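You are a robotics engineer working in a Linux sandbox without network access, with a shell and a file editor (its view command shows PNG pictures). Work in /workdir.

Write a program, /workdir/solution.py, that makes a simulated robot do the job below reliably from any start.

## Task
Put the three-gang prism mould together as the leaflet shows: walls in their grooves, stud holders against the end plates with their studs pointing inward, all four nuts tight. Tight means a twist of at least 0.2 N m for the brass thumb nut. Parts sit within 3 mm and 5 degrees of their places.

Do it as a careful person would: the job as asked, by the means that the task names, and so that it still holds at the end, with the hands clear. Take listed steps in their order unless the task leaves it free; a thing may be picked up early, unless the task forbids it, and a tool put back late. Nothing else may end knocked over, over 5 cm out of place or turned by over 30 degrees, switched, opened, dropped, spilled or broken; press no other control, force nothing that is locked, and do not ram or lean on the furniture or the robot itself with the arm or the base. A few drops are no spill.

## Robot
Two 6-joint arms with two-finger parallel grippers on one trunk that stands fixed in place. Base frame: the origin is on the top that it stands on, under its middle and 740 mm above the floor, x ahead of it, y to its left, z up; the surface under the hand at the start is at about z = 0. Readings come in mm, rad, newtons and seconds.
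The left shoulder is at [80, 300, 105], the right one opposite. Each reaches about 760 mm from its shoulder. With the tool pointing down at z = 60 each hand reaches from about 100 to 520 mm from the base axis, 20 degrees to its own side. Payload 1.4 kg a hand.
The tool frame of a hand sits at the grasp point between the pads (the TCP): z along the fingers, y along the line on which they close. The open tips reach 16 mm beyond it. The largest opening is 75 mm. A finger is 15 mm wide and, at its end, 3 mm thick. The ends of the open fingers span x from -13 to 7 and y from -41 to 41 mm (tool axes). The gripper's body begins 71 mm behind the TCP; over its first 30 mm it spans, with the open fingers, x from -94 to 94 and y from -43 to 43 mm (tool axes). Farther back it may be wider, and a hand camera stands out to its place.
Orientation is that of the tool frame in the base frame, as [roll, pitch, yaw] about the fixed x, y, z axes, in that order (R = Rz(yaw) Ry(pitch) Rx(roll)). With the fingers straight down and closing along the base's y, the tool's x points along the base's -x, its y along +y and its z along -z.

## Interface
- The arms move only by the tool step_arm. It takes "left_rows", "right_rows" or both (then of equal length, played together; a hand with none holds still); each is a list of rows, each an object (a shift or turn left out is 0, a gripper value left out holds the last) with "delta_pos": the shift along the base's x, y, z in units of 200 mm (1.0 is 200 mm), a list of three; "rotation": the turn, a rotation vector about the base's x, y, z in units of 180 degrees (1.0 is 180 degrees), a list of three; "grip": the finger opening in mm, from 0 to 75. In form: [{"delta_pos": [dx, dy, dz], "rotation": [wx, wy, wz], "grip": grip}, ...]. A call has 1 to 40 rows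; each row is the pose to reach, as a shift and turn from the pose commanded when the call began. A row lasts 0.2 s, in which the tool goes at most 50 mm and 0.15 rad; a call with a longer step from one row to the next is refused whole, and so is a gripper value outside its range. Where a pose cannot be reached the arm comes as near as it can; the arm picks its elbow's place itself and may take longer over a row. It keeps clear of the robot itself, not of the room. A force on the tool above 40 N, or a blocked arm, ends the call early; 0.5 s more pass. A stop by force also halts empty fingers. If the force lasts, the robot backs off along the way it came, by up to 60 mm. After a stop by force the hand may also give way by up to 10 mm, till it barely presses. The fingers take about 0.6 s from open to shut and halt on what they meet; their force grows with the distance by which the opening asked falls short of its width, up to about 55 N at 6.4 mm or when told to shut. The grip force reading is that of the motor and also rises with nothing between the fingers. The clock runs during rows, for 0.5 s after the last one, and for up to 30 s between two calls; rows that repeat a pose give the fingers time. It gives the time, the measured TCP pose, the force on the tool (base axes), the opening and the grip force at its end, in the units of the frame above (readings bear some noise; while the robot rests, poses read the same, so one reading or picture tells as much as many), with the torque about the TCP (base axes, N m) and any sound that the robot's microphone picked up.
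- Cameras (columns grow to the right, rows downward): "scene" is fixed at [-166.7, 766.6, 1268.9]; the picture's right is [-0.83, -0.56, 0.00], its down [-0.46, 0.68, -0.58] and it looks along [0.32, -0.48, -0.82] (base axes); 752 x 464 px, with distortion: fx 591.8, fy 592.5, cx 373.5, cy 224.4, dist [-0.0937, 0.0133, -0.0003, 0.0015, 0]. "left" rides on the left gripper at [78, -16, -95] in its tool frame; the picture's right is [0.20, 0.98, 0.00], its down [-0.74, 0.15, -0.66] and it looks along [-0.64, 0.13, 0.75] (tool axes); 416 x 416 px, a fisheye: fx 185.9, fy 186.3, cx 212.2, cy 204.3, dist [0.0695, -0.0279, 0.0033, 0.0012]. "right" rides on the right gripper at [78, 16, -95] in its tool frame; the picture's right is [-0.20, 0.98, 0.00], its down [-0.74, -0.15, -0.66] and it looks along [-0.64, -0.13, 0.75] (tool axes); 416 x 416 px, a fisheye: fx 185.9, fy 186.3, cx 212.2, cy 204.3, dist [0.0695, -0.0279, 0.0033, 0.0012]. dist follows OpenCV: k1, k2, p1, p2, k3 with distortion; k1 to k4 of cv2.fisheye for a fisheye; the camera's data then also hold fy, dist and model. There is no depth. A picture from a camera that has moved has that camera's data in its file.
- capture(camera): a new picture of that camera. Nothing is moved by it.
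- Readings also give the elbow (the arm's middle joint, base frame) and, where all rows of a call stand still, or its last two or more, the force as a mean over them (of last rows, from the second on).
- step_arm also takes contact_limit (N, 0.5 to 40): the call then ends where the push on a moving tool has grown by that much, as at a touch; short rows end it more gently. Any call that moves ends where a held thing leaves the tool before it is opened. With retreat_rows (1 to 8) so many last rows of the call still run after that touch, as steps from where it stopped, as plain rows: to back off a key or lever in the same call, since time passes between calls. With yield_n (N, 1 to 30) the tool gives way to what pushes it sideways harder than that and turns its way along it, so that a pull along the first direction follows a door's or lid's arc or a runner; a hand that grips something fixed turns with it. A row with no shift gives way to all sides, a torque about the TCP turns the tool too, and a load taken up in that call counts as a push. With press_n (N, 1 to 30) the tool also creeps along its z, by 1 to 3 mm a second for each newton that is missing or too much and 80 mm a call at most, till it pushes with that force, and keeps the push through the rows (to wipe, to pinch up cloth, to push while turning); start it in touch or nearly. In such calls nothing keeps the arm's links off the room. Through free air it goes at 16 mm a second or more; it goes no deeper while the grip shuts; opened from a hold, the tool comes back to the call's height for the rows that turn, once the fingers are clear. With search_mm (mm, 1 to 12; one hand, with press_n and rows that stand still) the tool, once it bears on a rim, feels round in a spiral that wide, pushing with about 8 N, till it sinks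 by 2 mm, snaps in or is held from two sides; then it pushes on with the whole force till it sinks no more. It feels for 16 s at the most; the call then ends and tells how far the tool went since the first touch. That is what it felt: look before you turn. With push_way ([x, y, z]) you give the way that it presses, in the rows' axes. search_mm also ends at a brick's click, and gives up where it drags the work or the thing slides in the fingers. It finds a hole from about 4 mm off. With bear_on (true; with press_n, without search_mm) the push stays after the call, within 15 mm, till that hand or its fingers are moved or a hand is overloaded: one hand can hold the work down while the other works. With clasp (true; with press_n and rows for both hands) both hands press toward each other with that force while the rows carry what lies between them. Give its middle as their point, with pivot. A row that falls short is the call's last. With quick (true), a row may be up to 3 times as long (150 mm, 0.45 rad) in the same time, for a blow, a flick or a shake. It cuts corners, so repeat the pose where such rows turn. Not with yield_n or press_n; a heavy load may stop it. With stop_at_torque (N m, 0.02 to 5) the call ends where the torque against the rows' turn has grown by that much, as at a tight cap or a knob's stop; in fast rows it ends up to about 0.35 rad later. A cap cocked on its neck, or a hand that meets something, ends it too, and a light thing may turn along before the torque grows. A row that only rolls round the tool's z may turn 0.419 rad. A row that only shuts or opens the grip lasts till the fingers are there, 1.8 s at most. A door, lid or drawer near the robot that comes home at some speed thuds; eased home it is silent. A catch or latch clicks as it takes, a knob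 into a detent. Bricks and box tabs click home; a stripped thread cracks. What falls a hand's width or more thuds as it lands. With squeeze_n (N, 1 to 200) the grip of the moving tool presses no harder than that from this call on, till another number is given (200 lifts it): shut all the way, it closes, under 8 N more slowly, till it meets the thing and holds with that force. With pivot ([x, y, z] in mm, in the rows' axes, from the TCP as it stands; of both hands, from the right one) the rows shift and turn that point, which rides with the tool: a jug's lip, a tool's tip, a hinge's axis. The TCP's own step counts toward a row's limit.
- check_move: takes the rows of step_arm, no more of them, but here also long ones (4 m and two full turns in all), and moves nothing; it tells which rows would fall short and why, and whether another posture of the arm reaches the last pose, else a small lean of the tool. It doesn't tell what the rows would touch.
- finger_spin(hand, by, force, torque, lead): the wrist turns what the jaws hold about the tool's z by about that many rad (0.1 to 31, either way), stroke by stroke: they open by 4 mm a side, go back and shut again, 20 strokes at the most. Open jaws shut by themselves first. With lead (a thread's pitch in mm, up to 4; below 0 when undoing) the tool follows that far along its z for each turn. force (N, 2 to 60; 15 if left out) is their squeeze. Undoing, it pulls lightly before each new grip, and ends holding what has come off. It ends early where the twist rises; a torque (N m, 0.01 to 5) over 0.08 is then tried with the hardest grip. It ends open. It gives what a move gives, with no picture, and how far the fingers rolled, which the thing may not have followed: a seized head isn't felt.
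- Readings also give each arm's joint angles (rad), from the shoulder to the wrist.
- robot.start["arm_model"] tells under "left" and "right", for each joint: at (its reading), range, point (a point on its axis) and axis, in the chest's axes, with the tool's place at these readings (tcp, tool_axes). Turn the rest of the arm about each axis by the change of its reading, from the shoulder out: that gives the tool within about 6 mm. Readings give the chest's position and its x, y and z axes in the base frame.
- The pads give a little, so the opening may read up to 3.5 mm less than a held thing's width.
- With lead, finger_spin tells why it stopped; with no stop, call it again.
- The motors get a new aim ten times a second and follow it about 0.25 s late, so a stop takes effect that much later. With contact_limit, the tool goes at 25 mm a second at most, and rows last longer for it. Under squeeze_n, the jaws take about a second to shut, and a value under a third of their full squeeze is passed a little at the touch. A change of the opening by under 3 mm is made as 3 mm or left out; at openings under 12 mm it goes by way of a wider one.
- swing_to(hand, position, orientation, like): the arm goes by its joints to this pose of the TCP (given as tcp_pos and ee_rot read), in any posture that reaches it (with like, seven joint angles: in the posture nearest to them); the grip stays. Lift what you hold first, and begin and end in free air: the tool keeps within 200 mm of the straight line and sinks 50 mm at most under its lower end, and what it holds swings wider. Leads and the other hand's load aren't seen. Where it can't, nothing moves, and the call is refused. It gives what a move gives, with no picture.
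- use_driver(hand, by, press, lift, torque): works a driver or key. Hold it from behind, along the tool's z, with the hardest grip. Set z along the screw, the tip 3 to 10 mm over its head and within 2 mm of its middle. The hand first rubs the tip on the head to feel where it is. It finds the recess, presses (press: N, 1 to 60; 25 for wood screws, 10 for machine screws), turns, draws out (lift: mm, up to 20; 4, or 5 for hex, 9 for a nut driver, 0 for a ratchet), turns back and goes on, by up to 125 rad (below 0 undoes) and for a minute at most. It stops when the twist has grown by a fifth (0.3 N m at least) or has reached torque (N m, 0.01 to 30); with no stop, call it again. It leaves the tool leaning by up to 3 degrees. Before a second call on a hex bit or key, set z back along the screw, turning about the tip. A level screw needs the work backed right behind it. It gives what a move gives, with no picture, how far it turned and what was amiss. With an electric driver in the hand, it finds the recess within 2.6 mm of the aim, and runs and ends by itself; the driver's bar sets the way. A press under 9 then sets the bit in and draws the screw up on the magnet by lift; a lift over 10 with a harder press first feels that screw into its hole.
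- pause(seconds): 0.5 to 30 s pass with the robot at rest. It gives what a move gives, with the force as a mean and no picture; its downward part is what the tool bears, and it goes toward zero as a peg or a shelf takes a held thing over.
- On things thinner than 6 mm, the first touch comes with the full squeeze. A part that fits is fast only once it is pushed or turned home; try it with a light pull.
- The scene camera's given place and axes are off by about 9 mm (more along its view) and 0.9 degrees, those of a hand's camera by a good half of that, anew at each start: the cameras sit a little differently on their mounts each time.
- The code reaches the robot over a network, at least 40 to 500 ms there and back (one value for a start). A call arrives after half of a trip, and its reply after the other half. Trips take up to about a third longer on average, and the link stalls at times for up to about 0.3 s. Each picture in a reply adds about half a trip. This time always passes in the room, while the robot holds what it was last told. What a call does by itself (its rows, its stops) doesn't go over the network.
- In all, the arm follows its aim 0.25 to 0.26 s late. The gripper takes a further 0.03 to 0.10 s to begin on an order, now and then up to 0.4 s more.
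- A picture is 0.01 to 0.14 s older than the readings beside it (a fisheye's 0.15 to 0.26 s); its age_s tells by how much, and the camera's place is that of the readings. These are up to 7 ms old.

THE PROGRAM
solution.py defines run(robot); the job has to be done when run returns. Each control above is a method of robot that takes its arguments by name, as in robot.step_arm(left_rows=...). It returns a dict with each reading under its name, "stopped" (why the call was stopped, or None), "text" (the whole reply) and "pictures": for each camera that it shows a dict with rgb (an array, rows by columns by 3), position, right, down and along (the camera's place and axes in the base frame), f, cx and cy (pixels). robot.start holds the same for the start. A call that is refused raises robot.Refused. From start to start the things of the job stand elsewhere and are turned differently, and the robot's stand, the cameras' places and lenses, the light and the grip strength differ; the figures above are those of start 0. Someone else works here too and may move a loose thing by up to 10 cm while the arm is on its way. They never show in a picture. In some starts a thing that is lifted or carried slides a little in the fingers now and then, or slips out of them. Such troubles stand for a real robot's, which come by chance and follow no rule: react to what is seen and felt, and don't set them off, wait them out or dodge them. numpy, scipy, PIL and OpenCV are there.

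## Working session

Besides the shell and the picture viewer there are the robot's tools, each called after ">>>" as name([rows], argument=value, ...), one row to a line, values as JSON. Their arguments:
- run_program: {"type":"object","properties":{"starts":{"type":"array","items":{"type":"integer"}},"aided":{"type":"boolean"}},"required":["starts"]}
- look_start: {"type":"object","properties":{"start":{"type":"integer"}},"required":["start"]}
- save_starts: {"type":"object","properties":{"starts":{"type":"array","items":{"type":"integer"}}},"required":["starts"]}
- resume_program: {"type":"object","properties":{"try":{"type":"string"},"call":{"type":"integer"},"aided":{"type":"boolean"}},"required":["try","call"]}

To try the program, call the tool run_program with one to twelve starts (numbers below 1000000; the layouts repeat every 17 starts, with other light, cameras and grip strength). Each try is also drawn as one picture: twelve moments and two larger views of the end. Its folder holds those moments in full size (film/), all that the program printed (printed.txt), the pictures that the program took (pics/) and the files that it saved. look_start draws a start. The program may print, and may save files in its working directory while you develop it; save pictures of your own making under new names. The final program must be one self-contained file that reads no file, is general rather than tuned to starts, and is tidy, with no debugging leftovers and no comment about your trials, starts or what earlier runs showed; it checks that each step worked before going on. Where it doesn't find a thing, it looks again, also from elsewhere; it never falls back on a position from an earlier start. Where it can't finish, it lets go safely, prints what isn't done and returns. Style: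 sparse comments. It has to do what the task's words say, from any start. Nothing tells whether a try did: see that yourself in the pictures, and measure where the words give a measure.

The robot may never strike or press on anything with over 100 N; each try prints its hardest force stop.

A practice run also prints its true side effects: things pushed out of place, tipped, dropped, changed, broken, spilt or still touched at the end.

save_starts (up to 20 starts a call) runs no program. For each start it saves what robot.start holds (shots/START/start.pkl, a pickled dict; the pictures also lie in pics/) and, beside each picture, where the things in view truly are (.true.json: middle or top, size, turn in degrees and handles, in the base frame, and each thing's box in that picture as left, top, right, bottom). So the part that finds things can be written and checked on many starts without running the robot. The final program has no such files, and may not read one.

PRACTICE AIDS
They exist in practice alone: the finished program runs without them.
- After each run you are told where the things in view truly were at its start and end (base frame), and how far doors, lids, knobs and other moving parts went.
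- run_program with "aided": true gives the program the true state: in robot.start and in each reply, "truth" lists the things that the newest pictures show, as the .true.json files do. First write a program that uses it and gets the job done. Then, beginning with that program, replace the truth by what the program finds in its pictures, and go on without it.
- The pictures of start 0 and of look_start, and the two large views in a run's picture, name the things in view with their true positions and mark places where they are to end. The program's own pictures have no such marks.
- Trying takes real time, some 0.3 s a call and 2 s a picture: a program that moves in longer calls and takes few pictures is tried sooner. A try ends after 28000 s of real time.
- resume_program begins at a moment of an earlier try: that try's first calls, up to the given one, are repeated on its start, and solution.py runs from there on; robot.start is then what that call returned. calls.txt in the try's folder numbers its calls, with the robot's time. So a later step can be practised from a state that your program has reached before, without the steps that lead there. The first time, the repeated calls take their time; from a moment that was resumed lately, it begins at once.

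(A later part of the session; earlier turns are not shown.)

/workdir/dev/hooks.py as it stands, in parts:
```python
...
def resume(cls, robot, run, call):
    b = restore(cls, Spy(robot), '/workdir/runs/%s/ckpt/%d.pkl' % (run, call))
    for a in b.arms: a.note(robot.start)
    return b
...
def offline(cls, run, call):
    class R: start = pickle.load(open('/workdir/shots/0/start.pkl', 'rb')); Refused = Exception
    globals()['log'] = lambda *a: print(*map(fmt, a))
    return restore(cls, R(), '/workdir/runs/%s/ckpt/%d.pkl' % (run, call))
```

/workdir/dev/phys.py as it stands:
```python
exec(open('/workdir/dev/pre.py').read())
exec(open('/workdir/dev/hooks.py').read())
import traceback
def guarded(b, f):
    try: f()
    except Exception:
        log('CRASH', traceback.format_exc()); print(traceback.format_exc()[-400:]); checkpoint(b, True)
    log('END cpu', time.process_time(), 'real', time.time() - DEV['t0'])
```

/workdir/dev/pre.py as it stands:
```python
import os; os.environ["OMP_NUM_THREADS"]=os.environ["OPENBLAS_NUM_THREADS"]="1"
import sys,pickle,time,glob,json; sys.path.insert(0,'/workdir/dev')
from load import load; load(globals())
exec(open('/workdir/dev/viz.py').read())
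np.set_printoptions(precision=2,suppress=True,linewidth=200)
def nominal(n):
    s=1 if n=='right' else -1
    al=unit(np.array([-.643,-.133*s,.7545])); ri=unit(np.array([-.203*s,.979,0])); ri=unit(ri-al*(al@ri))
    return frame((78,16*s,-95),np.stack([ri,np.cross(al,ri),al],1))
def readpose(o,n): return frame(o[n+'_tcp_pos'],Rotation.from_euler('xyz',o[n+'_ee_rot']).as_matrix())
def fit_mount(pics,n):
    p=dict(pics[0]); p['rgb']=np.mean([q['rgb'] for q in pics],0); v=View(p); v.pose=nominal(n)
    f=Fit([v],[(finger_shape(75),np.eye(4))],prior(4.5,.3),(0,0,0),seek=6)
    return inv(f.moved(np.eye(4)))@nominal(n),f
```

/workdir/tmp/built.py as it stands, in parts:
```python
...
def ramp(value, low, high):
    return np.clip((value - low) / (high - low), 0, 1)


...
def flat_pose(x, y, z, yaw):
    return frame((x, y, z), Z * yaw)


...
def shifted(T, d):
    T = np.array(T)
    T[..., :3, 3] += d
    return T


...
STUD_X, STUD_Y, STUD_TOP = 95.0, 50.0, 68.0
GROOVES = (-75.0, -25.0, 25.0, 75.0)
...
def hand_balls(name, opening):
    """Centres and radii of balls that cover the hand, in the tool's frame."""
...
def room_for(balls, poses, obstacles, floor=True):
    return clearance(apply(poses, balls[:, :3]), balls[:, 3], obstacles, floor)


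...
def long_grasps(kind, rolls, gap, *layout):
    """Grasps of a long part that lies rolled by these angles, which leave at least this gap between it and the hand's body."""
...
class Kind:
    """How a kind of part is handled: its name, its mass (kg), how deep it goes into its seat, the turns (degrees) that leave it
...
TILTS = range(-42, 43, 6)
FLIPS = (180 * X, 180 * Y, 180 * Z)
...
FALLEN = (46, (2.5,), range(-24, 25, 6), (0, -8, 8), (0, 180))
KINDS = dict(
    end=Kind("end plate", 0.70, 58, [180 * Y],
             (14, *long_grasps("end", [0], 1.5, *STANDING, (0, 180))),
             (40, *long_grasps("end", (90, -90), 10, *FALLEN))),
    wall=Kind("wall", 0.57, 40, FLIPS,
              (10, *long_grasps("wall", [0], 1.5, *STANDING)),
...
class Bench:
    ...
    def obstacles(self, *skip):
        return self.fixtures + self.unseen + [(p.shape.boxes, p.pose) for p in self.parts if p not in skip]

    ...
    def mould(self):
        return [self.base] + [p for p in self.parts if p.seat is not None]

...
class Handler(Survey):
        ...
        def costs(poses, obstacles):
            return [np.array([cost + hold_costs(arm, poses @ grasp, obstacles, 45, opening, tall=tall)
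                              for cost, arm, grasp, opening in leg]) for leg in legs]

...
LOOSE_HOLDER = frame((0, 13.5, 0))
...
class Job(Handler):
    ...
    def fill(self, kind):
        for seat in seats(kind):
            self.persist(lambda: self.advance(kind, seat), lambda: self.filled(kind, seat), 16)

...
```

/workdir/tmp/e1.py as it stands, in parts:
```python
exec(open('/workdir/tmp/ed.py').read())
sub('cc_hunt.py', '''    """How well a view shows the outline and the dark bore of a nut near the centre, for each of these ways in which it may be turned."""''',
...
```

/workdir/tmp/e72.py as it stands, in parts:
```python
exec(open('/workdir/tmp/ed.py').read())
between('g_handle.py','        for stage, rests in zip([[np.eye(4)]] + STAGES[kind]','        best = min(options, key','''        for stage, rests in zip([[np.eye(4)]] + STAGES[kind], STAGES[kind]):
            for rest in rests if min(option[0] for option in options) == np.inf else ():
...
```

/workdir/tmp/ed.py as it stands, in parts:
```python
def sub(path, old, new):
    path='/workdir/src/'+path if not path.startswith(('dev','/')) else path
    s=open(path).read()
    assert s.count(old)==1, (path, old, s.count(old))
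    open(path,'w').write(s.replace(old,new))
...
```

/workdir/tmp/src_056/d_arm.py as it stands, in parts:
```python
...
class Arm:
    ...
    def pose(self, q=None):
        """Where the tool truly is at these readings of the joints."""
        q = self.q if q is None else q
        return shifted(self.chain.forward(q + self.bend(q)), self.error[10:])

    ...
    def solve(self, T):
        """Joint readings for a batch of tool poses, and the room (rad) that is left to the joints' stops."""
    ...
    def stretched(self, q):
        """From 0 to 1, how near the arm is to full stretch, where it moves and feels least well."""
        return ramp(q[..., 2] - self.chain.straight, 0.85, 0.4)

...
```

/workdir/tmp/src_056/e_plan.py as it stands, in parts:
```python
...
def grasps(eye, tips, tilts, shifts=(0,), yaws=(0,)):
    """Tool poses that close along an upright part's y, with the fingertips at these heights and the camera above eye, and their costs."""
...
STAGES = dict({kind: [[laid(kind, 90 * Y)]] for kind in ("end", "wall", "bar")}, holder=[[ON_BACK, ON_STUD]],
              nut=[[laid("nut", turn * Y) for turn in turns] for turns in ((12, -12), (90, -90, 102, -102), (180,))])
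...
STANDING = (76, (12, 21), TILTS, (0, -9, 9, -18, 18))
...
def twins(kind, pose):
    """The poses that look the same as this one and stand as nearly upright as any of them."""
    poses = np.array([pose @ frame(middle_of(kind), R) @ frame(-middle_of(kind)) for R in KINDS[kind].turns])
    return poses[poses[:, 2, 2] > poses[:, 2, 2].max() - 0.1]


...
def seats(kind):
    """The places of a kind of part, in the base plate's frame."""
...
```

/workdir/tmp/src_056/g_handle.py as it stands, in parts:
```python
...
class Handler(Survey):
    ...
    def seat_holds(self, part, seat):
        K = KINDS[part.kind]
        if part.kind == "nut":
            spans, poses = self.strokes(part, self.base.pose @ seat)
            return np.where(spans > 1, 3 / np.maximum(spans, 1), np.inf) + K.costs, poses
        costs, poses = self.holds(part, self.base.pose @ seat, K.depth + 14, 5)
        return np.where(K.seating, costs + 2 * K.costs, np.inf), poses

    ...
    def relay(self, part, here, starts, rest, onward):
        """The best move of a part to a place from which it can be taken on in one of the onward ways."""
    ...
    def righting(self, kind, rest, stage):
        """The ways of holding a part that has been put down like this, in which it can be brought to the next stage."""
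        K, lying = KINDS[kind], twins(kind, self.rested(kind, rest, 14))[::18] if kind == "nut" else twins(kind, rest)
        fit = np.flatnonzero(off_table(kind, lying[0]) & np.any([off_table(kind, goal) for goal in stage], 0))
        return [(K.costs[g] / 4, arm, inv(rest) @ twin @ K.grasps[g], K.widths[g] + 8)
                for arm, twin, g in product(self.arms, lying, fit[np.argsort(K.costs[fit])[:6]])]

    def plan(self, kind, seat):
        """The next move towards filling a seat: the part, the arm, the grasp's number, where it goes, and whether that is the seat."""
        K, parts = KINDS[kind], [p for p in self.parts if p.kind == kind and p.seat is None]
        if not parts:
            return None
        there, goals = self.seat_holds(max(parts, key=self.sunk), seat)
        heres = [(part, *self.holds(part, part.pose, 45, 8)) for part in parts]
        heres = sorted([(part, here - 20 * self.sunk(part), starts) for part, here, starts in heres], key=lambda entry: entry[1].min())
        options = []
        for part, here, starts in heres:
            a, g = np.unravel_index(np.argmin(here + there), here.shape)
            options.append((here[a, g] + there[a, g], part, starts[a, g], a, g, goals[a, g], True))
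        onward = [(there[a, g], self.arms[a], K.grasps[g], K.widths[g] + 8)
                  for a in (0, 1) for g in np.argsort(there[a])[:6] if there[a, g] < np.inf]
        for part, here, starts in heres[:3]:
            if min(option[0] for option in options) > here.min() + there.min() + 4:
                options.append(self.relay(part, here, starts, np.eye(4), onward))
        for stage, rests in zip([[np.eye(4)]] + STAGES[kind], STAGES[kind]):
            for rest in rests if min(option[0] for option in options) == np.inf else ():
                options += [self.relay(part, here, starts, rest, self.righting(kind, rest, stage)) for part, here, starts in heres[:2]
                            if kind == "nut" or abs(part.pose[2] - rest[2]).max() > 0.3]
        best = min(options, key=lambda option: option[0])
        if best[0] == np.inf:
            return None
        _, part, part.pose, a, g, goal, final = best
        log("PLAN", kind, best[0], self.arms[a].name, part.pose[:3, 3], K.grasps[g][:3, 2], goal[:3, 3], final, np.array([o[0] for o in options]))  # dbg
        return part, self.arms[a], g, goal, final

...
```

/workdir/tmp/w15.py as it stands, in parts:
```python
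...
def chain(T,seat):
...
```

```bash
cd /workdir; grep -n "stretched\|STANDING" src/*.py; cat tmp/ed.py; cat tmp/w14.py | head -50; cat tmp/w4.py | head -40; nproc
```

```text
src/d_arm.py:116:    def stretched(self, q):
src/e_plan.py:137:STANDING = (76, (12, 21), TILTS, (0, -9, 9, -18, 18))
src/e_plan.py:141:             (14, *long_grasps("end", [0], 1.5, *STANDING, (0, 180))),
src/e_plan.py:144:              (10, *long_grasps("wall", [0], 1.5, *STANDING)),
src/e_plan.py:195:    costs += strain * arm.stretched(q).max(0)
def sub(path, old, new):
    path='/workdir/src/'+path if not path.startswith(('dev','/')) else path
    s=open(path).read()
    assert s.count(old)==1, (path, old, s.count(old))
    open(path,'w').write(s.replace(old,new))
def between(path, a, b, new):
    path='/workdir/src/'+path
    s=open(path).read(); i=s.index(a); j=s.index(b,i+1)
    open(path,'w').write(s[:i]+new+s[j:])
import sys
exec(open('/workdir/dev/phys.py').read())
runs={}
for d in sorted(glob.glob('/workdir/runs/04[23]_*')+glob.glob('/workdir/runs/036_*')):
    cs=sorted(int(os.path.basename(c)[:-4]) for c in glob.glob(d+'/ckpt/*.pkl'))
    if cs: runs[int(d.split('start')[1])%17]=(os.path.basename(d),cs[0])
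for lay in sorted(runs)[int(sys.argv[1])::2]:
    b=offline(Job,*runs[lay]); globals()['log']=lambda *a:0
    out=[]; t=time.process_time()
    for kind in KINDS:
        for seat in seats(kind):
            s=seat@LOOSE_HOLDER if kind=='holder' else seat
            for n in range(5):
                m=b.plan(kind,s)
                if m:
                    part,arm,g,goal,final=m
                    out.append(kind[0].upper() if final else 'r' if KINDS[kind].seating[g] else 'f')
                    if final: part.seat=seat; part.pose=b.base.pose@seat; break
                    part.pose=goal
                else:
                    m=b.plan_tow(kind)
                    out.append('t' if m else '!')
                    if m: m[1].pose=m[-1]
                    else: break
        out.append(' ')
    print(lay,runs[lay],''.join(out),'missing',b.missing(),'%.0fs'%(time.process_time()-t),flush=True)
exec(open('/workdir/dev/phys.py').read())
b = offline(Job, '036_start54', 689)
B=b.base.pose
h=[p for p in b.parts if p.kind=='holder' and p.seat is None][0]
s=[s for s in seats('holder') if not b.filled('holder',s)][0]
g=KINDS['nut'].grasps[-1]; print(apply(g,finger_points(FINGER_OUTLINE,1,0)).round(1))
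log0=log
def test(p,seat,name,poses):
    globals()['log']=lambda *a:0
    t=time.process_time(); out=[]
    for T in poses:
        p.pose=b.rested(p.kind,T); m=b.plan(p.kind,seat); out.append('-' if not m else 'D' if m[-1] else 'r')
    print(name,''.join(out),'%.1f'%((time.process_time()-t)/len(poses)))
mid=lambda kind,x,y,z,yaw,R: flat_pose(x,y,z,yaw*DEG)@frame(turn=R)@frame(-middle_of(kind))
b.plan('holder',s@LOOSE_HOLDER)
test(h,s@LOOSE_HOLDER,'stud side bay',[B@mid('holder',x,y+dy*np.cos(yaw*DEG),26,yaw,-48*DEG*X) for x in (-40,30) for y in (0,50) for yaw in (0,180) for dy in (-2,3)])
test(h,s@LOOSE_HOLDER,'back bay',[B@mid('holder',x,y,14,0,90*DEG*X) for x in (-40,30) for y in (-50,0,50)])
test(h,s@LOOSE_HOLDER,'upright bay',[B@mid('holder',x,50+dy,29.5,yaw,0*X) for x in (-40,30) for dy,yaw in ((-15,0),(-8,0),(0,0),(0,30),(0,60),(5,200))])
test(h,s@LOOSE_HOLDER,'lean bay',[B@mid('holder',x,50+dy,29,0,a*DEG*X) for x in (-40,30) for dy,a in ((-8,25),(-5,40),(-2,60),(3,-25))])
b.parts.remove(h)
for i,st in enumerate(seats('bar')):
    p=[p for p in b.parts if p.kind=='bar' and p.seat is None][0]; p.seat=st; p.pose=B@st
ns=[p for p in b.parts if p.kind=='nut']
for p in ns[1:]: b.parts.remove(p)
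n=ns[0]
test(n,seats('nut')[0],'nut bay',[B@mid('nut',x,y+dy,18,0,0*X) for x in (-40,30) for y in (0,50) for dy in (-6,-3,0,3,6)])
test(n,seats('nut')[0],'nut side',[mid('nut',300,y,13,yaw,90*DEG*X) for y in (250,-500) for yaw in (0,45,90,135,180,270)])
test(n,seats('nut')[0],'nut over',[mid('nut',300,y,8,0,180*DEG*X) for y in (250,-500)])
2
```

```bash
cd /workdir; (python3 tmp/w14.py 0 > tmp/w14_before0.txt 2>&1 &) ; cat > solution.py <<'EOF'
exec(open('/workdir/dev/phys.py').read())
KINDS["wall"] = Kind("wall", 0.57, 40, FLIPS, (10, *long_grasps("wall", [0], 1.5, 76, (12, 21), TILTS, (-36, 36))), (40, *long_grasps("wall", [90], 10, *FALLEN)))
def run(robot):
    b = resume(Job, robot, '058_start114', 170)
    guarded(b, lambda: b.fill("wall"))
EOF
```

```text
(no output)
```

>>> resume_program(try="058_start114", call=170)

```text
start 114: the program ran to its end; ended at 526 s after 112 calls; force stops 0; side effects: none; picture: runs/059_start114/film.png
truly, at the start (base frame, mm): studded base plate middle [399.0, -29.0, 34.0], turned -90.0 degrees; grooved end plate middle [263.0, 463.0, 20.0], turned 73.0 degrees; grooved end plate middle [248.0, 401.0, 20.0], turned 91.0 degrees; mould wall middle [221.0, 121.0, 20.0], turned -102.0 degrees; mould wall middle [297.0, 205.0, 20.0], turned -74.0 degrees; mould wall middle [376.0, 207.0, 20.0], turned -81.0 degrees; mould wall middle [491.0, 263.0, 20.0], turned 97.0 degrees; brass stud holder middle [306.0, -194.0, 24.0], turned -5.0 degrees; brass stud holder middle [304.0, -307.0, 28.0], turned -96.0 degrees; brass stud holder middle [297.0, -366.0, 28.0], turned -96.0 degrees; brass stud holder middle [423.0, -205.0, 20.0], turned 149.0 degrees; brass stud holder middle [377.0, -300.0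, 28.0], turned 84.0 degrees; brass stud holder middle [415.0, -363.0, 24.0], turned 87.0 degrees; blue clamp bar middle [258.0, -534.0, 5.0], turned -125.0 degrees; blue clamp bar middle [224.0, -288.0, 5.0], turned -176.0 degrees; brass thumb nut middle [77.0, 23.0, 8.0], turned 45.0 degrees
truly, at the end (base frame, mm): studded base plate middle [399.0, -29.0, 34.0], turned -90.0 degrees; grooved end plate middle [400.0, 66.0, 30.0], turned 89.0 degrees; grooved end plate middle [399.0, -124.0, 30.0], turned -90.0 degrees; mould wall middle [425.0, -29.0, 30.0], turned -90.0 degrees; mould wall middle [475.0, -30.0, 30.0], turned -90.0 degrees; mould wall middle [375.0, -29.0, 30.0], turned -90.0 degrees; mould wall middle [324.0, -28.0, 30.0], turned -90.0 degrees; brass stud holder middle [306.0, -194.0, 24.0], turned -5.0 degrees; brass stud holder middle [304.0, -307.0, 28.0], turned -96.0 degrees; brass stud holder middle [297.0, -366.0, 28.0], turned -96.0 degrees; brass stud holder middle [423.0, -205.0, 20.0], turned 149.0 degrees; brass stud holder middle [377.0, -300.0, 28.0], turned 84.0 degrees; brass stud holder middle [415.0, -363.0, 24.0], turned 87.0 degrees; blue clamp bar middle [258.0, -534.0, 5.0], turned -125.0 degrees; blue clamp bar middle [224.0, -288.0, 5.0], turned -176.0 degrees; brass thumb nut middle [77.0, 23.0, 8.0], turned 45.0 degrees
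```

```bash
cd /workdir; cp tmp/final_056.py solution.py; grep -E "PLAN|TROUBLE|STOPPED|held|closed|RESULT|INSPECT" runs/059_start114/log.txt | cut -c1-150; cat tmp/w14_before0.txt
```

```text
[170 0s] PLAN wall 24.03 left [303.94 208.2    0.  ] [ 0.41  0.   -0.91] [484.05 -24.85  10.  ] True [24.03 24.03 24.04 24.21]
[180 363s] closed 9.90 57.90
[182 365s] held [ 0.04  0.02  0.75  0.23  0.06 -0.19] 0.76 61.03 at [-24.03   0.    42.25]
[186 371s] held [ 0.15  0.17  1.28  0.2  -0.61  0.21] 0.96 61.72 at [-23.95  -0.08  43.03]
[188 373s] held [-0.01 -0.02 -0.04  0.14 -0.04 -0.01] 0.94 61.73 at [-24.34  -0.07  43.27]
[190 376s] held [ 0.04 -0.11 -0.34  0.08 -0.14  0.06] 0.97 61.73 at [-24.38  -0.19  43.21]
[193 385s] held [-0.07  0.08 -0.15  0.12  0.22  0.26] 0.91 17.42 at [-24.4   -0.25  42.87]
[193 385s] RESULT wall [-0.68 -0.15  0.48] [-0.42  1.03 -0.32]
[196 388s] INSPECT wall [0.87 0.35 0.11] [ 0.04  0.05 -0.18] 1.00 60.10
[196 388s] PLAN wall 18.19 right [228.54 120.84   0.  ] [ 0.31  0.   -0.95] [434.05 -25.35  10.  ] True [18.19 18.58 18.75]
[207 406s] closed 9.90 58.20
[209 408s] held [ 0.02 -0.06 -0.49 -0.04 -0.29  0.1 ] 1.00 58.76 at [-27.14   0.    39.62]
[213 414s] held [-0.08 -0.03  0.06  0.1  -0.18  0.12] 0.98 58.97 at [-27.33  -0.08  38.99]
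[215 417s] held [-0.03 -0.04  0.26  0.04  0.05 -0.06] 0.94 58.99 at [-27.35  -0.16  39.6 ]
[217 419s] held [ 0.05  0.01 -0.44 -0.03 -0.16 -0.03] 0.96 58.68 at [-27.34  -0.19  39.88]
[219 421s] held [ 0.09  0.   -0.61 -0.06 -0.19  0.03] 0.97 58.71 at [-27.4   -0.11  39.09]
[222 430s] held [-0.16 -0.02 -0.5   0.04  0.07  0.11] 0.93 16.33 at [-27.38  -0.13  38.9 ]
[222 430s] RESULT wall [ 0.73 -1.   -0.01] [-0.43 -0.41  0.01]
[225 434s] INSPECT wall [ 0.46  0.21 -0.32] [-0.15  0.03 -0.16] 0.96 58.06
[225 434s] PLAN wall 15.61 left [379.63 207.61   0.  ] [ 0.21  0.   -0.98] [384.06 -25.86  10.  ] True [15.61 15.77]
[236 452s] closed 9.90 58.20
[238 454s] held [-0.15  0.19  0.12  0.04 -0.21  0.18] 0.99 63.89 at [-32.48  -0.    35.51]
[242 459s] held [-0.55  0.44  1.19 -0.   -0.09  0.19] 0.92 62.72 at [-32.76   0.06  35.52]
[244 462s] held [-0.13  0.12  0.71 -0.08  0.23 -0.04] 0.93 62.39 at [-33.09   0.33  36.65]
[246 464s] held [ 0.09 -0.17 -1.24  0.13  0.94 -0.15] 0.91 62.96 at [-33.07   0.53  37.5 ]
[249 473s] held [-0.17 -0.29 -0.81 -0.04  0.17 -0.02] 0.86 22.03 at [-32.39   0.16  35.95]
[249 473s] RESULT wall [-0.85 -0.1  -0.07] [-0.2   1.08 -0.02]
[252 476s] INSPECT wall [-0.2   0.29 -0.21] [ 0.09 -0.02 -0.08] 0.98 65.01
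[252 476s] PLAN wall 14.98 left [494.28 268.62   0.  ] [ 0.  0. -1.] [334.06 -26.37  10.  ] True [14.98]
[264 493s] closed 9.90 57.80
[266 495s] held [ 0.14  0.05 -0.62  0.28 -0.06  0.03] 0.94 41.31 at [-35.69  -0.    28.12]
[270 506s] held [ 0.03  0.08  0.41 -0.   -0.11 -0.11] 0.87 41.24 at [-35.58  -0.11  27.46]
[272 509s] held [ 0.   -0.    0.12  0.13 -0.03  0.04] 0.88 41.16 at [-35.72   0.15  28.46]
[274 511s] held [0.04 0.03 0.11 0.   0.01 0.06] 0.85 41.16 at [-35.73   0.06  28.57]
[276 513s] held [-0.15  0.08  0.15 -0.12 -0.28  0.15] 0.87 40.72 at [-35.67   0.14  28.58]
[279 522s] held [-0.    0.1   0.23  0.01 -0.12  0.03] 0.87 22.91 at [-36.01   0.2   28.44]
[279 522s] RESULT wall [ 0.68 -0.46 -1.48] [0.32 0.04 0.25]
[282 526s] INSPECT wall [-0.35  0.68 -0.44] [ 0.15 -0.03 -0.02] 0.98 71.28
0 ('043_start68', 89) ErE rWWWW rHHHHrHrH BB NNNN  missing 0 96s
2 ('043_start70', 83) ErE WWWW rHHHHrHrH BB NNNN  missing 0 91s
4 ('043_start72', 88) ErE WWWW HHHHHH BB NNNN  missing 0 51s
6 ('043_start74', 92) rErE WrWrWW HHHHHH BB NNNN  missing 0 59s
8 ('036_start59', 84) EE WWWW rHrHrHrHrHrH rBB NNNN  missing 0 92s
10 ('036_start61', 83) ErE WWWW HHHHHrH BB NNNN  missing 0 59s
14 ('043_start65', 77) ErE rWrWWrW HHHHHrH BB NNNN  missing 0 63s
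```

```bash
cd /workdir; cp -r src tmp/src_059; python3 - <<'EOF'
exec(open('/workdir/tmp/ed.py').read())
sub('e_plan.py', "STANDING = (76, (12, 21), TILTS, (0, -9, 9, -18, 18))", "STANDING = (76, (12, 21), TILTS, (0, -9, 9, -18, 18, -29, 29, -40, 40))")
sub('d_arm.py', '''        """From 0 to 1, how near the arm is to full stretch, where it moves and feels least well."""
        return ramp(q[..., 2] - self.chain.straight, 0.85, 0.4)''', '''        """How near the arm is to full stretch, where it moves and feels least well, and at last has no reach left to correct with."""
        bent = q[..., 2] - self.chain.straight
        return ramp(bent, 0.85, 0.4) + 3 * ramp(bent, 0.45, 0.25)''')
sub('g_handle.py', '''        for stage, rests in zip([[np.eye(4)]] + STAGES[kind], STAGES[kind]):
            for rest in rests if min(option[0] for option in options) == np.inf else ():
                options += [self.relay(part, here, starts, rest, self.righting(kind, rest, stage)) for part, here, starts in heres[:2]
''', '''        fallen = [entry for entry in heres if kind == "nut" or twins(kind, entry[0].pose)[0, 2, 2] < 0.99]
        for stage, rests in zip([[np.eye(4)]] + STAGES[kind], STAGES[kind]):
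            for rest in rests if min(option[0] for option in options) == np.inf else ():
                options += [self.relay(part, here, starts, rest, self.righting(kind, rest, stage)) for part, here, starts in fallen[:2]
''')
EOF
cat > tmp/x2.py <<'EOF'
import sys
exec(open('/workdir/dev/phys.py').read())
b = offline(Job, '058_start114', 170); globals()['log']=lambda *a:0
base0 = b.base.pose.copy()
for p in b.parts:
    if p.kind=='end': p.seat=None; p.pose=flat_pose(2000,0,0,0)
for kind in KINDS:
    K = KINDS[kind]
    loose = [p for p in b.parts if p.kind==kind]
    for i, seat in enumerate(seats(kind)):
        s = seat@LOOSE_HOLDER if kind=='holder' else seat
        out=[]
        for dx in (-10, 0, 10, 20, 30, 40, 50):
            b.base.pose = shifted(base0, dx*X)
            for p in b.mould()[1:]: p.pose = b.base.pose @ p.seat
            there, goals = b.seat_holds(loose[i], s)
            a,g = np.unravel_index(there.argmin(), there.shape)
            q = b.arms[a].solve(shifted(goals[a,g] @ K.grasps[g], Z*(K.depth+14)))[0]
            out.append('%5.1f(%s %4.0f %.2f)' % (there.min(), 'LR'[a], K.grasps[g][0,3], q[2]-b.arms[a].chain.straight))
        print(kind, i, ' '.join(out), flush=True)
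        loose[i].seat = seat
EOF
python3 tmp/x2.py; cat tmp/w14_before0.txt
```

```text
end 0   1.0(L    1 0.86)   1.5(L    1 0.95)   1.5(L    1 0.89)   1.8(L    1 0.82)   2.5(L    2 0.93)   2.5(L    2 0.87)   3.1(L    2 0.80)
end 1   1.4(R   -1 0.92)   1.6(R   -1 1.02)   1.6(R   -1 0.96)   1.7(R   -1 0.89)   2.1(R   -1 0.82)   2.6(R   -2 0.94)   2.6(R   -2 0.87)
wall 0   9.3(R   -8 0.58)  15.6(R   21 0.69)  17.4(R   21 0.58)  25.8(R  -25 0.42)   inf(L   -2 -0.01)  39.3(L   32 0.25)   inf(L   -2 -0.01)
wall 1   4.2(R   -2 0.85)   5.1(R   -2 0.77)   5.7(R   10 0.80)   7.0(R   -8 0.78)   7.7(R   -8 0.69)   9.2(R   -8 0.58)  15.6(R   21 0.69)
wall 2   1.7(R   -1 0.92)   1.7(R   -1 0.86)   2.5(R   -1 0.79)   2.7(R   -2 0.86)   3.5(R   -2 0.79)   4.3(R   -2 0.85)   5.2(R   -2 0.78)
wall 3   1.0(R   -1 1.06)   1.1(R   -1 1.02)   1.1(R   -1 0.97)   1.2(R   -1 0.91)   1.4(R   -1 0.86)   1.7(R   -1 0.92)   1.7(R   -1 0.86)
holder 0   3.6(L    5 0.78)   4.3(L    5 0.90)   4.4(L    5 0.84)   5.2(L    5 0.77)   6.0(L    5 0.70)   6.4(L    5 0.84)   7.2(L    5 0.77)
holder 1   1.7(L    5 0.92)   1.7(L    5 0.86)   2.3(L    5 0.80)   2.7(L    5 0.90)   2.8(L    5 0.84)   3.6(L    5 0.78)   4.3(L    5 0.89)
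holder 2   1.1(L    5 1.05)   1.1(L    5 1.00)   1.1(L    5 0.95)   1.2(L    5 0.90)   1.4(L    5 0.84)   1.7(L    5 0.92)   1.7(L    5 0.86)
holder 3   2.8(R   -5 0.88)   3.3(R   -5 0.81)   4.2(R   -5 0.73)   4.3(R   -5 0.87)   4.9(R   -5 0.80)   5.8(R   -5 0.72)   6.3(R   -5 0.87)
holder 4   1.7(R   -5 0.87)   1.8(R   -5 0.97)   1.9(R   -5 0.90)   2.1(R   -5 0.83)   2.8(R   -5 0.95)   2.8(R   -5 0.88)   3.3(R   -5 0.81)
holder 5   1.2(R   -5 1.16)   1.3(R   -5 1.11)   1.3(R   -5 1.06)   1.4(R   -5 1.00)   1.5(R   -5 0.94)   1.7(R   -5 0.87)   1.8(R   -5 0.97)
bar 0   1.4(L   -1 0.90)   1.6(L   -1 0.84)   1.9(L   -1 0.93)   1.9(L   -1 0.87)   2.5(L   -1 0.80)   3.0(L   -2 0.91)   3.0(L   -2 0.85)
bar 1   1.6(R   -1 0.97)   1.7(R   -1 0.90)   2.0(R   -1 1.00)   2.0(R   -1 0.94)   2.1(R   -1 0.87)   2.8(R   -1 0.79)   3.0(R   -2 0.92)
nut 0   1.0(L   -1 1.20)   1.0(L   -1 1.17)   1.0(L   -1 1.14)   1.2(L   -1 1.07)   1.4(L   -1 1.00)   1.5(L   -1 1.00)   1.7(L   -1 0.96)
nut 1   2.4(L   -2 0.80)   2.7(L   -2 0.77)   3.2(L   -2 0.85)   3.3(L   -2 0.78)   3.9(L   -2 0.78)   4.2(L   -3 0.80)   4.4(L   -3 0.83)
nut 2   1.6(R   -1 1.33)   1.8(R   -1 1.29)   1.8(R   -1 1.24)   1.8(R   -1 1.19)   1.9(R   -1 1.15)   2.1(R   -1 1.10)   2.1(R   -1 1.04)
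nut 3   2.5(R   -2 0.91)   3.0(R   -2 0.88)   3.2(R   -2 0.91)   3.2(R   -2 0.84)   3.6(R   -2 0.82)   4.0(R   -3 0.83)   4.4(R   -3 0.85)
0 ('043_start68', 89) ErE rWWWW rHHHHrHrH BB NNNN  missing 0 96s
2 ('043_start70', 83) ErE WWWW rHHHHrHrH BB NNNN  missing 0 91s
4 ('043_start72', 88) ErE WWWW HHHHHH BB NNNN  missing 0 51s
6 ('043_start74', 92) rErE WrWrWW HHHHHH BB NNNN  missing 0 59s
8 ('036_start59', 84) EE WWWW rHrHrHrHrHrH rBB NNNN  missing 0 92s
10 ('036_start61', 83) ErE WWWW HHHHHrH BB NNNN  missing 0 59s
14 ('043_start65', 77) ErE rWrWWrW HHHHHrH BB NNNN  missing 0 63s
16 ('036_start50', 88) ErE rWWWW rHHHHHrH BtB NNNN  missing 0 94s
```

```bash
cd /workdir; cat > tmp/x3.py <<'EOF'
import sys
exec(open('/workdir/dev/phys.py').read())
b = offline(Job, '058_start114', 170); globals()['log']=lambda *a:0
base0 = b.base.pose.copy()
b.base.pose = shifted(base0, float(sys.argv[1])*X)
for p in b.mould()[1:]: p.pose = b.base.pose @ p.seat
wall=[p for p in b.parts if p.kind=='wall'][0]
K=KINDS['wall']; n=K.seating.sum(); print(n, STUD_X, STUD_Y, GROOVES, b.arms[0].chain.range)
poses=twins('wall', b.base.pose@seats('wall')[0])
for arm in b.arms:
    for ti,T in enumerate(poses):
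        tools=T@K.grasps[:n]; stack=np.stack([tools, shifted(tools,Z*54)])
        q,room=arm.solve(stack); clear=room_for(hand_balls(arm.name,15), stack, b.obstacles(wall)).min(0)
        for g in range(n):
            if room[:,g].min()>0.0:
                G=K.grasps[g]
                print(arm.name, ti, 'tilt %4.0f pad x %5.1f z %4.1f'%(np.degrees(np.arcsin(G[0,2])), G[0,3], G[2,3]), 'room', room[:,g], 'elbow %.2f'%(q[1,g,2]-arm.chain.straight), 'clear %.1f'%clear[g], 'cost %.1f'%K.costs[g], q[0,g])
EOF
python3 tmp/x3.py 20
```

```text
180 95.0 50.0 (-75.0, -25.0, 25.0, 75.0) [[-2.58  3.02]
 [-1.54  2.06]
 [ 0.03  3.05]
 [-1.54  1.54]
 [ 0.03  3.11]
 [-2.06  2.06]]
left 0 tilt  -12 pad x  30.2 z 29.1 room [0.02 0.02] elbow 0.40 clear 0.6 cost 4.0 [0.5  0.9  0.93 1.19 1.42 2.04]
left 0 tilt  -12 pad x  41.2 z 29.1 room [0.04 0.04] elbow 0.47 clear 0.2 cost 5.4 [0.48 0.87 0.98 1.17 1.42 2.02]
left 0 tilt  -18 pad x  19.9 z 29.2 room [0.02 0.02] elbow 0.55 clear -4.8 cost 3.1 [0.49 0.87 1.02 1.08 1.33 2.04]
left 0 tilt  -18 pad x  30.9 z 29.2 room [0.04 0.04] elbow 0.60 clear -3.7 cost 4.4 [0.47 0.84 1.06 1.07 1.33 2.02]
left 0 tilt  -18 pad x  41.9 z 29.2 room [0.06 0.06] elbow 0.65 clear -0.5 cost 5.8 [0.45 0.82 1.1  1.06 1.32 2.  ]
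left 0 tilt  -24 pad x  20.4 z 29.1 room [0.03 0.03] elbow 0.71 clear -7.0 cost 3.7 [0.46 0.82 1.14 0.96 1.23 2.03]
left 0 tilt  -24 pad x  31.4 z 29.1 room [0.05 0.05] elbow 0.75 clear -2.2 cost 5.1 [0.44 0.81 1.17 0.95 1.23 2.01]
left 0 tilt  -24 pad x  42.4 z 29.1 room [0.08 0.08] elbow 0.78 clear -2.2 cost 6.4 [0.42 0.79 1.2  0.95 1.22 1.98]
left 0 tilt  -30 pad x  32.0 z 28.8 room [0.06 0.06] elbow 0.87 clear -2.4 cost 5.9 [0.41 0.78 1.26 0.85 1.13 2.  ]
left 0 tilt  -30 pad x  43.0 z 28.8 room [0.09 0.09] elbow 0.90 clear -4.2 cost 7.2 [0.39 0.77 1.29 0.85 1.12 1.97]
left 0 tilt  -36 pad x  32.5 z 28.3 room [0.06 0.06] elbow 0.98 clear -4.1 cost 6.9 [0.39 0.77 1.35 0.74 1.03 2.  ]
left 0 tilt  -36 pad x  43.5 z 28.3 room [0.09 0.09] elbow 1.00 clear -3.6 cost 8.2 [0.36 0.76 1.37 0.75 1.02 1.97]
left 0 tilt  -42 pad x  33.0 z 27.6 room [0.06 0.06] elbow 1.07 clear -3.6 cost 8.0 [0.36 0.76 1.42 0.63 0.93 2.  ]
left 0 tilt  -42 pad x  44.0 z 27.6 room [0.09 0.09] elbow 1.09 clear -4.4 cost 9.4 [0.34 0.76 1.44 0.64 0.92 1.97]
left 0 tilt  -12 pad x  31.3 z 38.1 room [0.02 0.02] elbow 0.33 clear 7.8 cost 5.5 [0.5  0.89 0.9  1.22 1.42 2.04]
left 0 tilt  -12 pad x  42.3 z 38.1 room [0.04 0.04] elbow 0.42 clear 0.5 cost 6.9 [0.48 0.87 0.95 1.21 1.42 2.02]
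left 0 tilt  -18 pad x  12.4 z 38.2 room [0. 0.] elbow 0.45 clear 0.5 cost 3.4 [0.5  0.88 0.96 1.12 1.33 2.06]
left 0 tilt  -18 pad x  21.4 z 38.2 room [0.02 0.02] elbow 0.50 clear 1.9 cost 4.6 [0.49 0.86 0.99 1.11 1.33 2.04]
left 0 tilt  -18 pad x  32.4 z 38.2 room [0.04 0.04] elbow 0.56 clear 1.2 cost 5.9 [0.46 0.84 1.04 1.1  1.33 2.02]
left 0 tilt  -18 pad x  43.4 z 38.2 room [0.06 0.06] elbow 0.61 clear 0.5 cost 7.3 [0.44 0.81 1.07 1.09 1.32 2.  ]
left 0 tilt  -24 pad x  13.5 z 38.1 room [0.02 0.02] elbow 0.64 clear -6.7 cost 4.1 [0.47 0.83 1.09 1.   1.23 2.04]
left 0 tilt  -24 pad x  22.5 z 38.1 room [0.03 0.03] elbow 0.68 clear -3.6 cost 5.2 [0.46 0.81 1.12 0.99 1.23 2.03]
left 0 tilt  -24 pad x  33.5 z 38.1 room [0.06 0.06] elbow 0.72 clear -0.5 cost 6.6 [0.43 0.8  1.15 0.99 1.23 2.  ]
left 0 tilt  -24 pad x  44.5 z 38.1 room [0.08 0.08] elbow 0.75 clear 0.6 cost 7.9 [0.41 0.78 1.18 0.98 1.22 1.98]
left 0 tilt  -30 pad x  14.5 z 37.8 room [0.02 0.02] elbow 0.79 clear -5.7 cost 4.9 [0.45 0.8  1.2  0.88 1.14 2.04]
left 0 tilt  -30 pad x  23.5 z 37.8 room [0.04 0.04] elbow 0.82 clear -6.6 cost 6.0 [0.43 0.78 1.22 0.88 1.13 2.02]
left 0 tilt  -30 pad x  34.5 z 37.8 room [0.07 0.07] elbow 0.85 clear -0.5 cost 7.4 [0.41 0.77 1.25 0.88 1.13 1.99]
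left 0 tilt  -30 pad x  45.5 z 37.8 room [0.09 0.09] elbow 0.87 clear -0.5 cost 8.8 [0.38 0.76 1.27 0.88 1.12 1.97]
left 0 tilt  -36 pad x  24.5 z 37.3 room [0.04 0.04] elbow 0.93 clear -5.1 cost 7.0 [0.4  0.77 1.31 0.76 1.03 2.02]
left 0 tilt  -36 pad x  35.5 z 37.3 room [0.07 0.07] elbow 0.95 clear -2.3 cost 8.4 [0.38 0.75 1.34 0.77 1.03 1.99]
left 0 tilt  -36 pad x  46.5 z 37.3 room [0.1 0.1] elbow 0.97 clear -1.7 cost 9.7 [0.36 0.74 1.35 0.78 1.02 1.96]
left 0 tilt  -42 pad x  36.4 z 36.6 room [0.07 0.07] elbow 1.05 clear -3.1 cost 9.5 [0.36 0.75 1.41 0.66 0.92 1.99]
left 0 tilt  -42 pad x  47.4 z 36.6 room [0.09 0.09] elbow 1.07 clear -4.8 cost 10.9 [0.33 0.74 1.43 0.67 0.92 1.97]
left 1 tilt   30 pad x -45.5 z 38.4 room [0.46 0.11] elbow 0.31 clear 20.9 cost 8.8 [ 0.53  0.87  0.9   1.07  1.16 -1.02]
right 1 tilt  -18 pad x   1.9 z 29.2 room [0.14 0.03] elbow 0.42 clear -6.7 cost 0.8 [0.37 0.92 0.93 1.27 1.26 1.92]
right 1 tilt  -18 pad x  -7.1 z 29.2 room [0.12 0.01] elbow 0.36 clear -4.7 cost 1.9 [0.38 0.94 0.9  1.28 1.27 1.94]
right 1 tilt  -18 pad x  10.9 z 29.2 room [0.16 0.04] elbow 0.46 clear -6.7 cost 1.9 [0.35 0.9  0.96 1.26 1.26 1.9 ]
right 1 tilt  -18 pad x  19.9 z 29.2 room [0.18 0.05] elbow 0.50 clear -4.8 cost 3.1 [0.33 0.89 0.99 1.25 1.26 1.88]
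right 1 tilt  -18 pad x  30.9 z 29.2 room [0.2  0.07] elbow 0.54 clear -3.7 cost 4.4 [0.31 0.87 1.02 1.25 1.26 1.86]
right 1 tilt  -18 pad x  41.9 z 29.2 room [0.22 0.07] elbow 0.58 clear -0.5 cost 5.8 [0.29 0.86 1.05 1.24 1.26 1.84]
right 1 tilt  -24 pad x  20.4 z 29.1 room [0.2  0.17] elbow 0.65 clear -7.0 cost 3.7 [0.3  0.86 1.09 1.16 1.16 1.86]
right 1 tilt  -24 pad x  31.4 z 29.1 room [0.22 0.17] elbow 0.67 clear -2.2 cost 5.1 [0.28 0.85 1.11 1.16 1.15 1.84]
right 1 tilt  -24 pad x  42.4 z 29.1 room [0.24 0.17] elbow 0.70 clear -2.2 cost 6.4 [0.26 0.83 1.13 1.16 1.15 1.82]
right 1 tilt  -30 pad x  32.0 z 28.8 room [0.24 0.24] elbow 0.78 clear -2.4 cost 5.9 [0.25 0.83 1.19 1.08 1.05 1.82]
right 1 tilt  -30 pad x  43.0 z 28.8 room [0.26 0.26] elbow 0.80 clear -4.2 cost 7.2 [0.23 0.82 1.2  1.08 1.05 1.8 ]
right 1 tilt  -36 pad x  32.5 z 28.3 room [0.25 0.25] elbow 0.87 clear -4.1 cost 6.9 [0.23 0.83 1.25 1.   0.95 1.81]
right 1 tilt  -36 pad x  43.5 z 28.3 room [0.28 0.28] elbow 0.88 clear -3.6 cost 8.2 [0.2  0.82 1.26 1.01 0.94 1.78]
right 1 tilt  -42 pad x  33.0 z 27.6 room [0.25 0.25] elbow 0.95 clear -3.6 cost 8.0 [0.2  0.83 1.31 0.92 0.84 1.8 ]
right 1 tilt  -42 pad x  44.0 z 27.6 room [0.28 0.28] elbow 0.95 clear -4.4 cost 9.4 [0.18 0.83 1.31 0.93 0.84 1.77]
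right 1 tilt  -18 pad x  21.4 z 38.2 room [0.18 0.01] elbow 0.45 clear 1.9 cost 4.6 [0.33 0.88 0.96 1.28 1.26 1.88]
right 1 tilt  -18 pad x  32.4 z 38.2 room [0.2  0.02] elbow 0.49 clear 1.2 cost 5.9 [0.31 0.87 0.99 1.28 1.26 1.86]
right 1 tilt  -18 pad x  43.4 z 38.2 room [0.23 0.03] elbow 0.53 clear 0.5 cost 7.3 [0.29 0.85 1.02 1.27 1.26 1.83]
right 1 tilt  -24 pad x   4.5 z 38.1 room [0.16 0.12] elbow 0.55 clear -4.3 cost 2.9 [0.33 0.87 1.02 1.19 1.16 1.9 ]
right 1 tilt  -24 pad x  -4.5 z 38.1 room [0.14 0.11] elbow 0.52 clear -7.0 cost 4.1 [0.35 0.89 1.   1.2  1.16 1.92]
right 1 tilt  -24 pad x  13.5 z 38.1 room [0.18 0.13] elbow 0.58 clear -6.7 cost 4.1 [0.32 0.86 1.05 1.19 1.16 1.88]
right 1 tilt  -24 pad x -13.5 z 38.1 room [0.13 0.1 ] elbow 0.48 clear -2.4 cost 5.2 [0.37 0.9  0.97 1.2  1.17 1.93]
right 1 tilt  -24 pad x  22.5 z 38.1 room [0.2  0.13] elbow 0.61 clear -3.6 cost 5.2 [0.3  0.85 1.07 1.19 1.16 1.86]
right 1 tilt  -24 pad x -24.5 z 38.1 room [0.1  0.09] elbow 0.42 clear 1.9 cost 6.6 [0.39 0.92 0.93 1.21 1.17 1.96]
right 1 tilt  -24 pad x  33.5 z 38.1 room [0.22 0.13] elbow 0.64 clear -0.5 cost 6.6 [0.28 0.84 1.09 1.19 1.15 1.84]
right 1 tilt  -24 pad x -35.5 z 38.1 room [0.08 0.06] elbow 0.36 clear 10.2 cost 7.9 [0.41 0.94 0.89 1.22 1.17 1.98]
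right 1 tilt  -24 pad x  44.5 z 38.1 room [0.25 0.13] elbow 0.66 clear 0.6 cost 7.9 [0.25 0.83 1.11 1.19 1.15 1.81]
right 1 tilt  -30 pad x  14.5 z 37.8 room [0.2 0.2] elbow 0.71 clear -5.7 cost 4.9 [0.29 0.84 1.14 1.1  1.06 1.86]
right 1 tilt  -30 pad x  23.5 z 37.8 room [0.22 0.22] elbow 0.73 clear -6.6 cost 6.0 [0.27 0.83 1.15 1.1  1.05 1.84]
right 1 tilt  -30 pad x  34.5 z 37.8 room [0.24 0.23] elbow 0.75 clear -0.5 cost 7.4 [0.25 0.82 1.17 1.11 1.05 1.82]
right 1 tilt  -30 pad x  45.5 z 37.8 room [0.27 0.22] elbow 0.76 clear -0.5 cost 8.8 [0.22 0.81 1.18 1.11 1.05 1.79]
right 1 tilt  -36 pad x  24.5 z 37.3 room [0.23 0.23] elbow 0.83 clear -5.1 cost 7.0 [0.24 0.82 1.22 1.02 0.95 1.83]
right 1 tilt  -36 pad x  35.5 z 37.3 room [0.26 0.26] elbow 0.84 clear -2.3 cost 8.4 [0.22 0.81 1.24 1.03 0.94 1.8 ]
right 1 tilt  -36 pad x  46.5 z 37.3 room [0.28 0.28] elbow 0.85 clear -1.7 cost 9.7 [0.2  0.81 1.24 1.04 0.94 1.78]
right 1 tilt  -42 pad x  36.4 z 36.6 room [0.26 0.26] elbow 0.92 clear -3.1 cost 9.5 [0.2  0.82 1.29 0.95 0.84 1.8 ]
right 1 tilt  -42 pad x  47.4 z 36.6 room [0.29 0.29] elbow 0.93 clear -4.8 cost 10.9 [0.17 0.81 1.3  0.97 0.83 1.77]
```

```bash
cd /workdir; sed -e "s/out.append(kind\[0\].upper() if final else 'r' if KINDS\[kind\].seating\[g\] else 'f')/out.append((kind[0].upper() if final else 'r' if KINDS[kind].seating[g] else 'f') + '*' * (kind in ('end','wall') and abs((KINDS[kind].grasps[g] @ (0,0,8,1))[0]) > 25))/" tmp/w14.py > tmp/w15.py; python3 tmp/w15.py 0 > tmp/w15_0.txt 2>&1 & python3 tmp/w15.py 1 > tmp/w15_1.txt 2>&1; wait; cat tmp/w15_0.txt tmp/w15_1.txt
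```

```text
Traceback (most recent call last):
  File "/workdir/tmp/w15.py", line 17, in <module>
    out.append((kind[0].upper() if final else 'r' if KINDS[kind].seating[g] else 'f') + '*' * (kind in ('end','wall') and abs((KINDS[kind].grasps[g] @ (0,0,8,1))[0]) > 25))
                                                                                        ~~~~^~~~~~~~~~~~~~~~~~~~~~~~~~~~~~~~~~~~~~~~~~~~~~~~~~~~~~~~~~~~~~~~~~~~~~~~~~~~~~~
TypeError: can't multiply sequence by non-int of type 'numpy.bool'
Traceback (most recent call last):
  File "/workdir/tmp/w15.py", line 17, in <module>
    out.append((kind[0].upper() if final else 'r' if KINDS[kind].seating[g] else 'f') + '*' * (kind in ('end','wall') and abs((KINDS[kind].grasps[g] @ (0,0,8,1))[0]) > 25))
                                                                                        ~~~~^~~~~~~~~~~~~~~~~~~~~~~~~~~~~~~~~~~~~~~~~~~~~~~~~~~~~~~~~~~~~~~~~~~~~~~~~~~~~~~
TypeError: can't multiply sequence by non-int of type 'numpy.bool'
```

```bash
cd /workdir; sed -i "s/'\*' \* (kind in/'*' * bool(kind in/" tmp/w15.py; (timeout 1500 python3 tmp/w15.py 0 > tmp/w15_0.txt 2>&1 & timeout 1500 python3 tmp/w15.py 1 > tmp/w15_1.txt 2>&1; wait; cat tmp/w15_0.txt tmp/w15_1.txt)
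```

```text
Still running in the background as job /tmp/bash_jobs.1000/4489425d490a (pid 23321).
```

```bash
cd /workdir; cat tmp/w15_0.txt tmp/w15_1.txt
```

```text
0 ('043_start68', 89) ErE rWWWW rHHHHrHrH BB NNNN  missing 0 91s
2 ('043_start70', 83) ErE WWWW rHHHHrHrH BB NNNN  missing 0 84s
4 ('043_start72', 88) ErE WWWW HHHHHH BB NNNN  missing 0 51s
6 ('043_start74', 92) rErE WrWrWW HHHHHH BB NNNN  missing 0 64s
8 ('036_start59', 84) EE WWWW rHrHrHrHrHrH rBB NNNN  missing 0 96s
10 ('036_start61', 83) ErE WWWW HHHHHrH BB NNNN  missing 0 63s
14 ('043_start65', 77) ErE rWrWWrW HHHHHrH BB NNNN  missing 0 67s
16 ('036_start50', 88) ErE rWWWW rHHHHHrH BtB NNNN  missing 0 92s
1 ('043_start86', 80) trEtr*E WWWtW HrHrHHfHfH BtB NNNN  missing 0 129s
3 ('043_start71', 76) ErE WrWrWrW HHHHHfH BB NNNN  missing 0 62s
5 ('043_start73', 103) ErE WWWW HHHHHH BB NNNN  missing 0 61s
7 ('043_start75', 87) ErE rWrWWW rHHHHHH BB NNNN  missing 0 67s
9 ('036_start60', 88) ErE WWWr*W rHHHHHrH BB NNNN  missing 0 86s
13 ('043_start64', 91) ErE WWWW rHHHHHrH BB NNNN  missing 0 80s
15 ('043_start66', 108) ErE rWWWW HHHHHH BtB NNNN  missing 0 77s
```

```bash
cd /workdir; python3 - <<'EOF'
exec(open('/workdir/tmp/ed.py').read())
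sub('e_plan.py', "STANDING = (76, (12, 21), TILTS, (0, -9, 9, -18, 18, -29, 29, -40, 40))", "STANDING = (76, (12, 21), TILTS)")
sub('e_plan.py', '(14, *long_grasps("end", [0], 1.5, *STANDING, (0, 180))),', '(14, *long_grasps("end", [0], 1.5, *STANDING, (0, -9, 9, -18, 18), (0, 180))),')
sub('e_plan.py', '(10, *long_grasps("wall", [0], 1.5, *STANDING)),', '(10, *long_grasps("wall", [0], 1.5, *STANDING, (0, -9, 9, -18, 18, -29, 29, -40, 40))),')
EOF
for d in runs/04[39]_* runs/052_*; do echo -n "$(basename $d):$(grep -m1 ' closed ' $d/log.txt | awk '{print $5}') "; done; echo
cat > solution.py <<'EOF'
exec(open('/workdir/dev/phys.py').read())
KINDS["wall"] = Kind("wall", 0.57, 40, FLIPS, (10, *long_grasps("wall", [0], 1.5, 76, (12, 21), TILTS, (-62, 62))), (40, *long_grasps("wall", [90], 10, *FALLEN)))
def run(robot):
    b = resume(Job, robot, '058_start114', 223)
    guarded(b, lambda: b.fill("wall"))
EOF
```

```text
043_start103:57.90 043_start64:55.10 043_start65:49.90 043_start66:55.20 043_start68:55.10 043_start70:50.00 043_start71:53.20 043_start72:57.20 043_start73:55.80 043_start74:52.40 043_start75:55.80 043_start86:58.40 049_start120:58.20 049_start76: 049_start77:53.90 049_start78:55.70 049_start79:49.60 049_start80:58.40 049_start81:55.00 049_start82:49.90 049_start83:54.90 049_start84:59.00 049_start85:55.10 049_start87:50.20 052_start88:53.20 052_start89:57.40 052_start90:55.80 052_start91:52.90 052_start92:56.10 052_start93:60.40 052_start94:53.90 052_start95:56.10 052_start96:50.20 052_start97:57.60 052_start98:54.70 052_start99:50.40 
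```

>>> resume_program(try="058_start114", call=223)

```text
start 114: the program ran to its end; ended at 528 s after 65 calls; force stops 0; side effects: none; picture: runs/060_start114/film.png
truly, at the start (base frame, mm): studded base plate middle [399.0, -29.0, 34.0], turned -90.0 degrees; grooved end plate middle [263.0, 463.0, 20.0], turned 73.0 degrees; grooved end plate middle [248.0, 401.0, 20.0], turned 91.0 degrees; mould wall middle [221.0, 121.0, 20.0], turned -102.0 degrees; mould wall middle [297.0, 205.0, 20.0], turned -74.0 degrees; mould wall middle [376.0, 207.0, 20.0], turned -81.0 degrees; mould wall middle [491.0, 263.0, 20.0], turned 97.0 degrees; brass stud holder middle [306.0, -194.0, 24.0], turned -5.0 degrees; brass stud holder middle [304.0, -307.0, 28.0], turned -96.0 degrees; brass stud holder middle [297.0, -366.0, 28.0], turned -96.0 degrees; brass stud holder middle [423.0, -205.0, 20.0], turned 149.0 degrees; brass stud holder middle [377.0, -300.0, 28.0], turned 84.0 degrees; brass stud holder middle [415.0, -363.0, 24.0], turned 87.0 degrees; blue clamp bar middle [258.0, -534.0, 5.0], turned -125.0 degrees; blue clamp bar middle [224.0, -288.0, 5.0], turned -176.0 degrees; brass thumb nut middle [77.0, 23.0, 8.0], turned 45.0 degrees
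truly, at the end (base frame, mm): studded base plate middle [399.0, -29.0, 34.0], turned -90.0 degrees; grooved end plate middle [400.0, 66.0, 30.0], turned 89.0 degrees; grooved end plate middle [399.0, -125.0, 30.0], turned -90.0 degrees; mould wall middle [425.0, -30.0, 30.0], turned -90.0 degrees; mould wall middle [474.0, -31.0, 30.0], turned -90.0 degrees; mould wall middle [374.0, -30.0, 30.0], turned -90.0 degrees; mould wall middle [324.0, -28.0, 30.0], turned 90.0 degrees; brass stud holder middle [306.0, -194.0, 24.0], turned -5.0 degrees; brass stud holder middle [304.0, -307.0, 28.0], turned -96.0 degrees; brass stud holder middle [297.0, -366.0, 28.0], turned -96.0 degrees; brass stud holder middle [423.0, -205.0, 20.0], turned 149.0 degrees; brass stud holder middle [377.0, -300.0, 28.0], turned 84.0 degrees; brass stud holder middle [415.0, -363.0, 24.0], turned 87.0 degrees; blue clamp bar middle [258.0, -534.0, 5.0], turned -125.0 degrees; blue clamp bar middle [224.0, -288.0, 5.0], turned -176.0 degrees; brass thumb nut middle [77.0, 23.0, 8.0], turned 45.0 degrees
```

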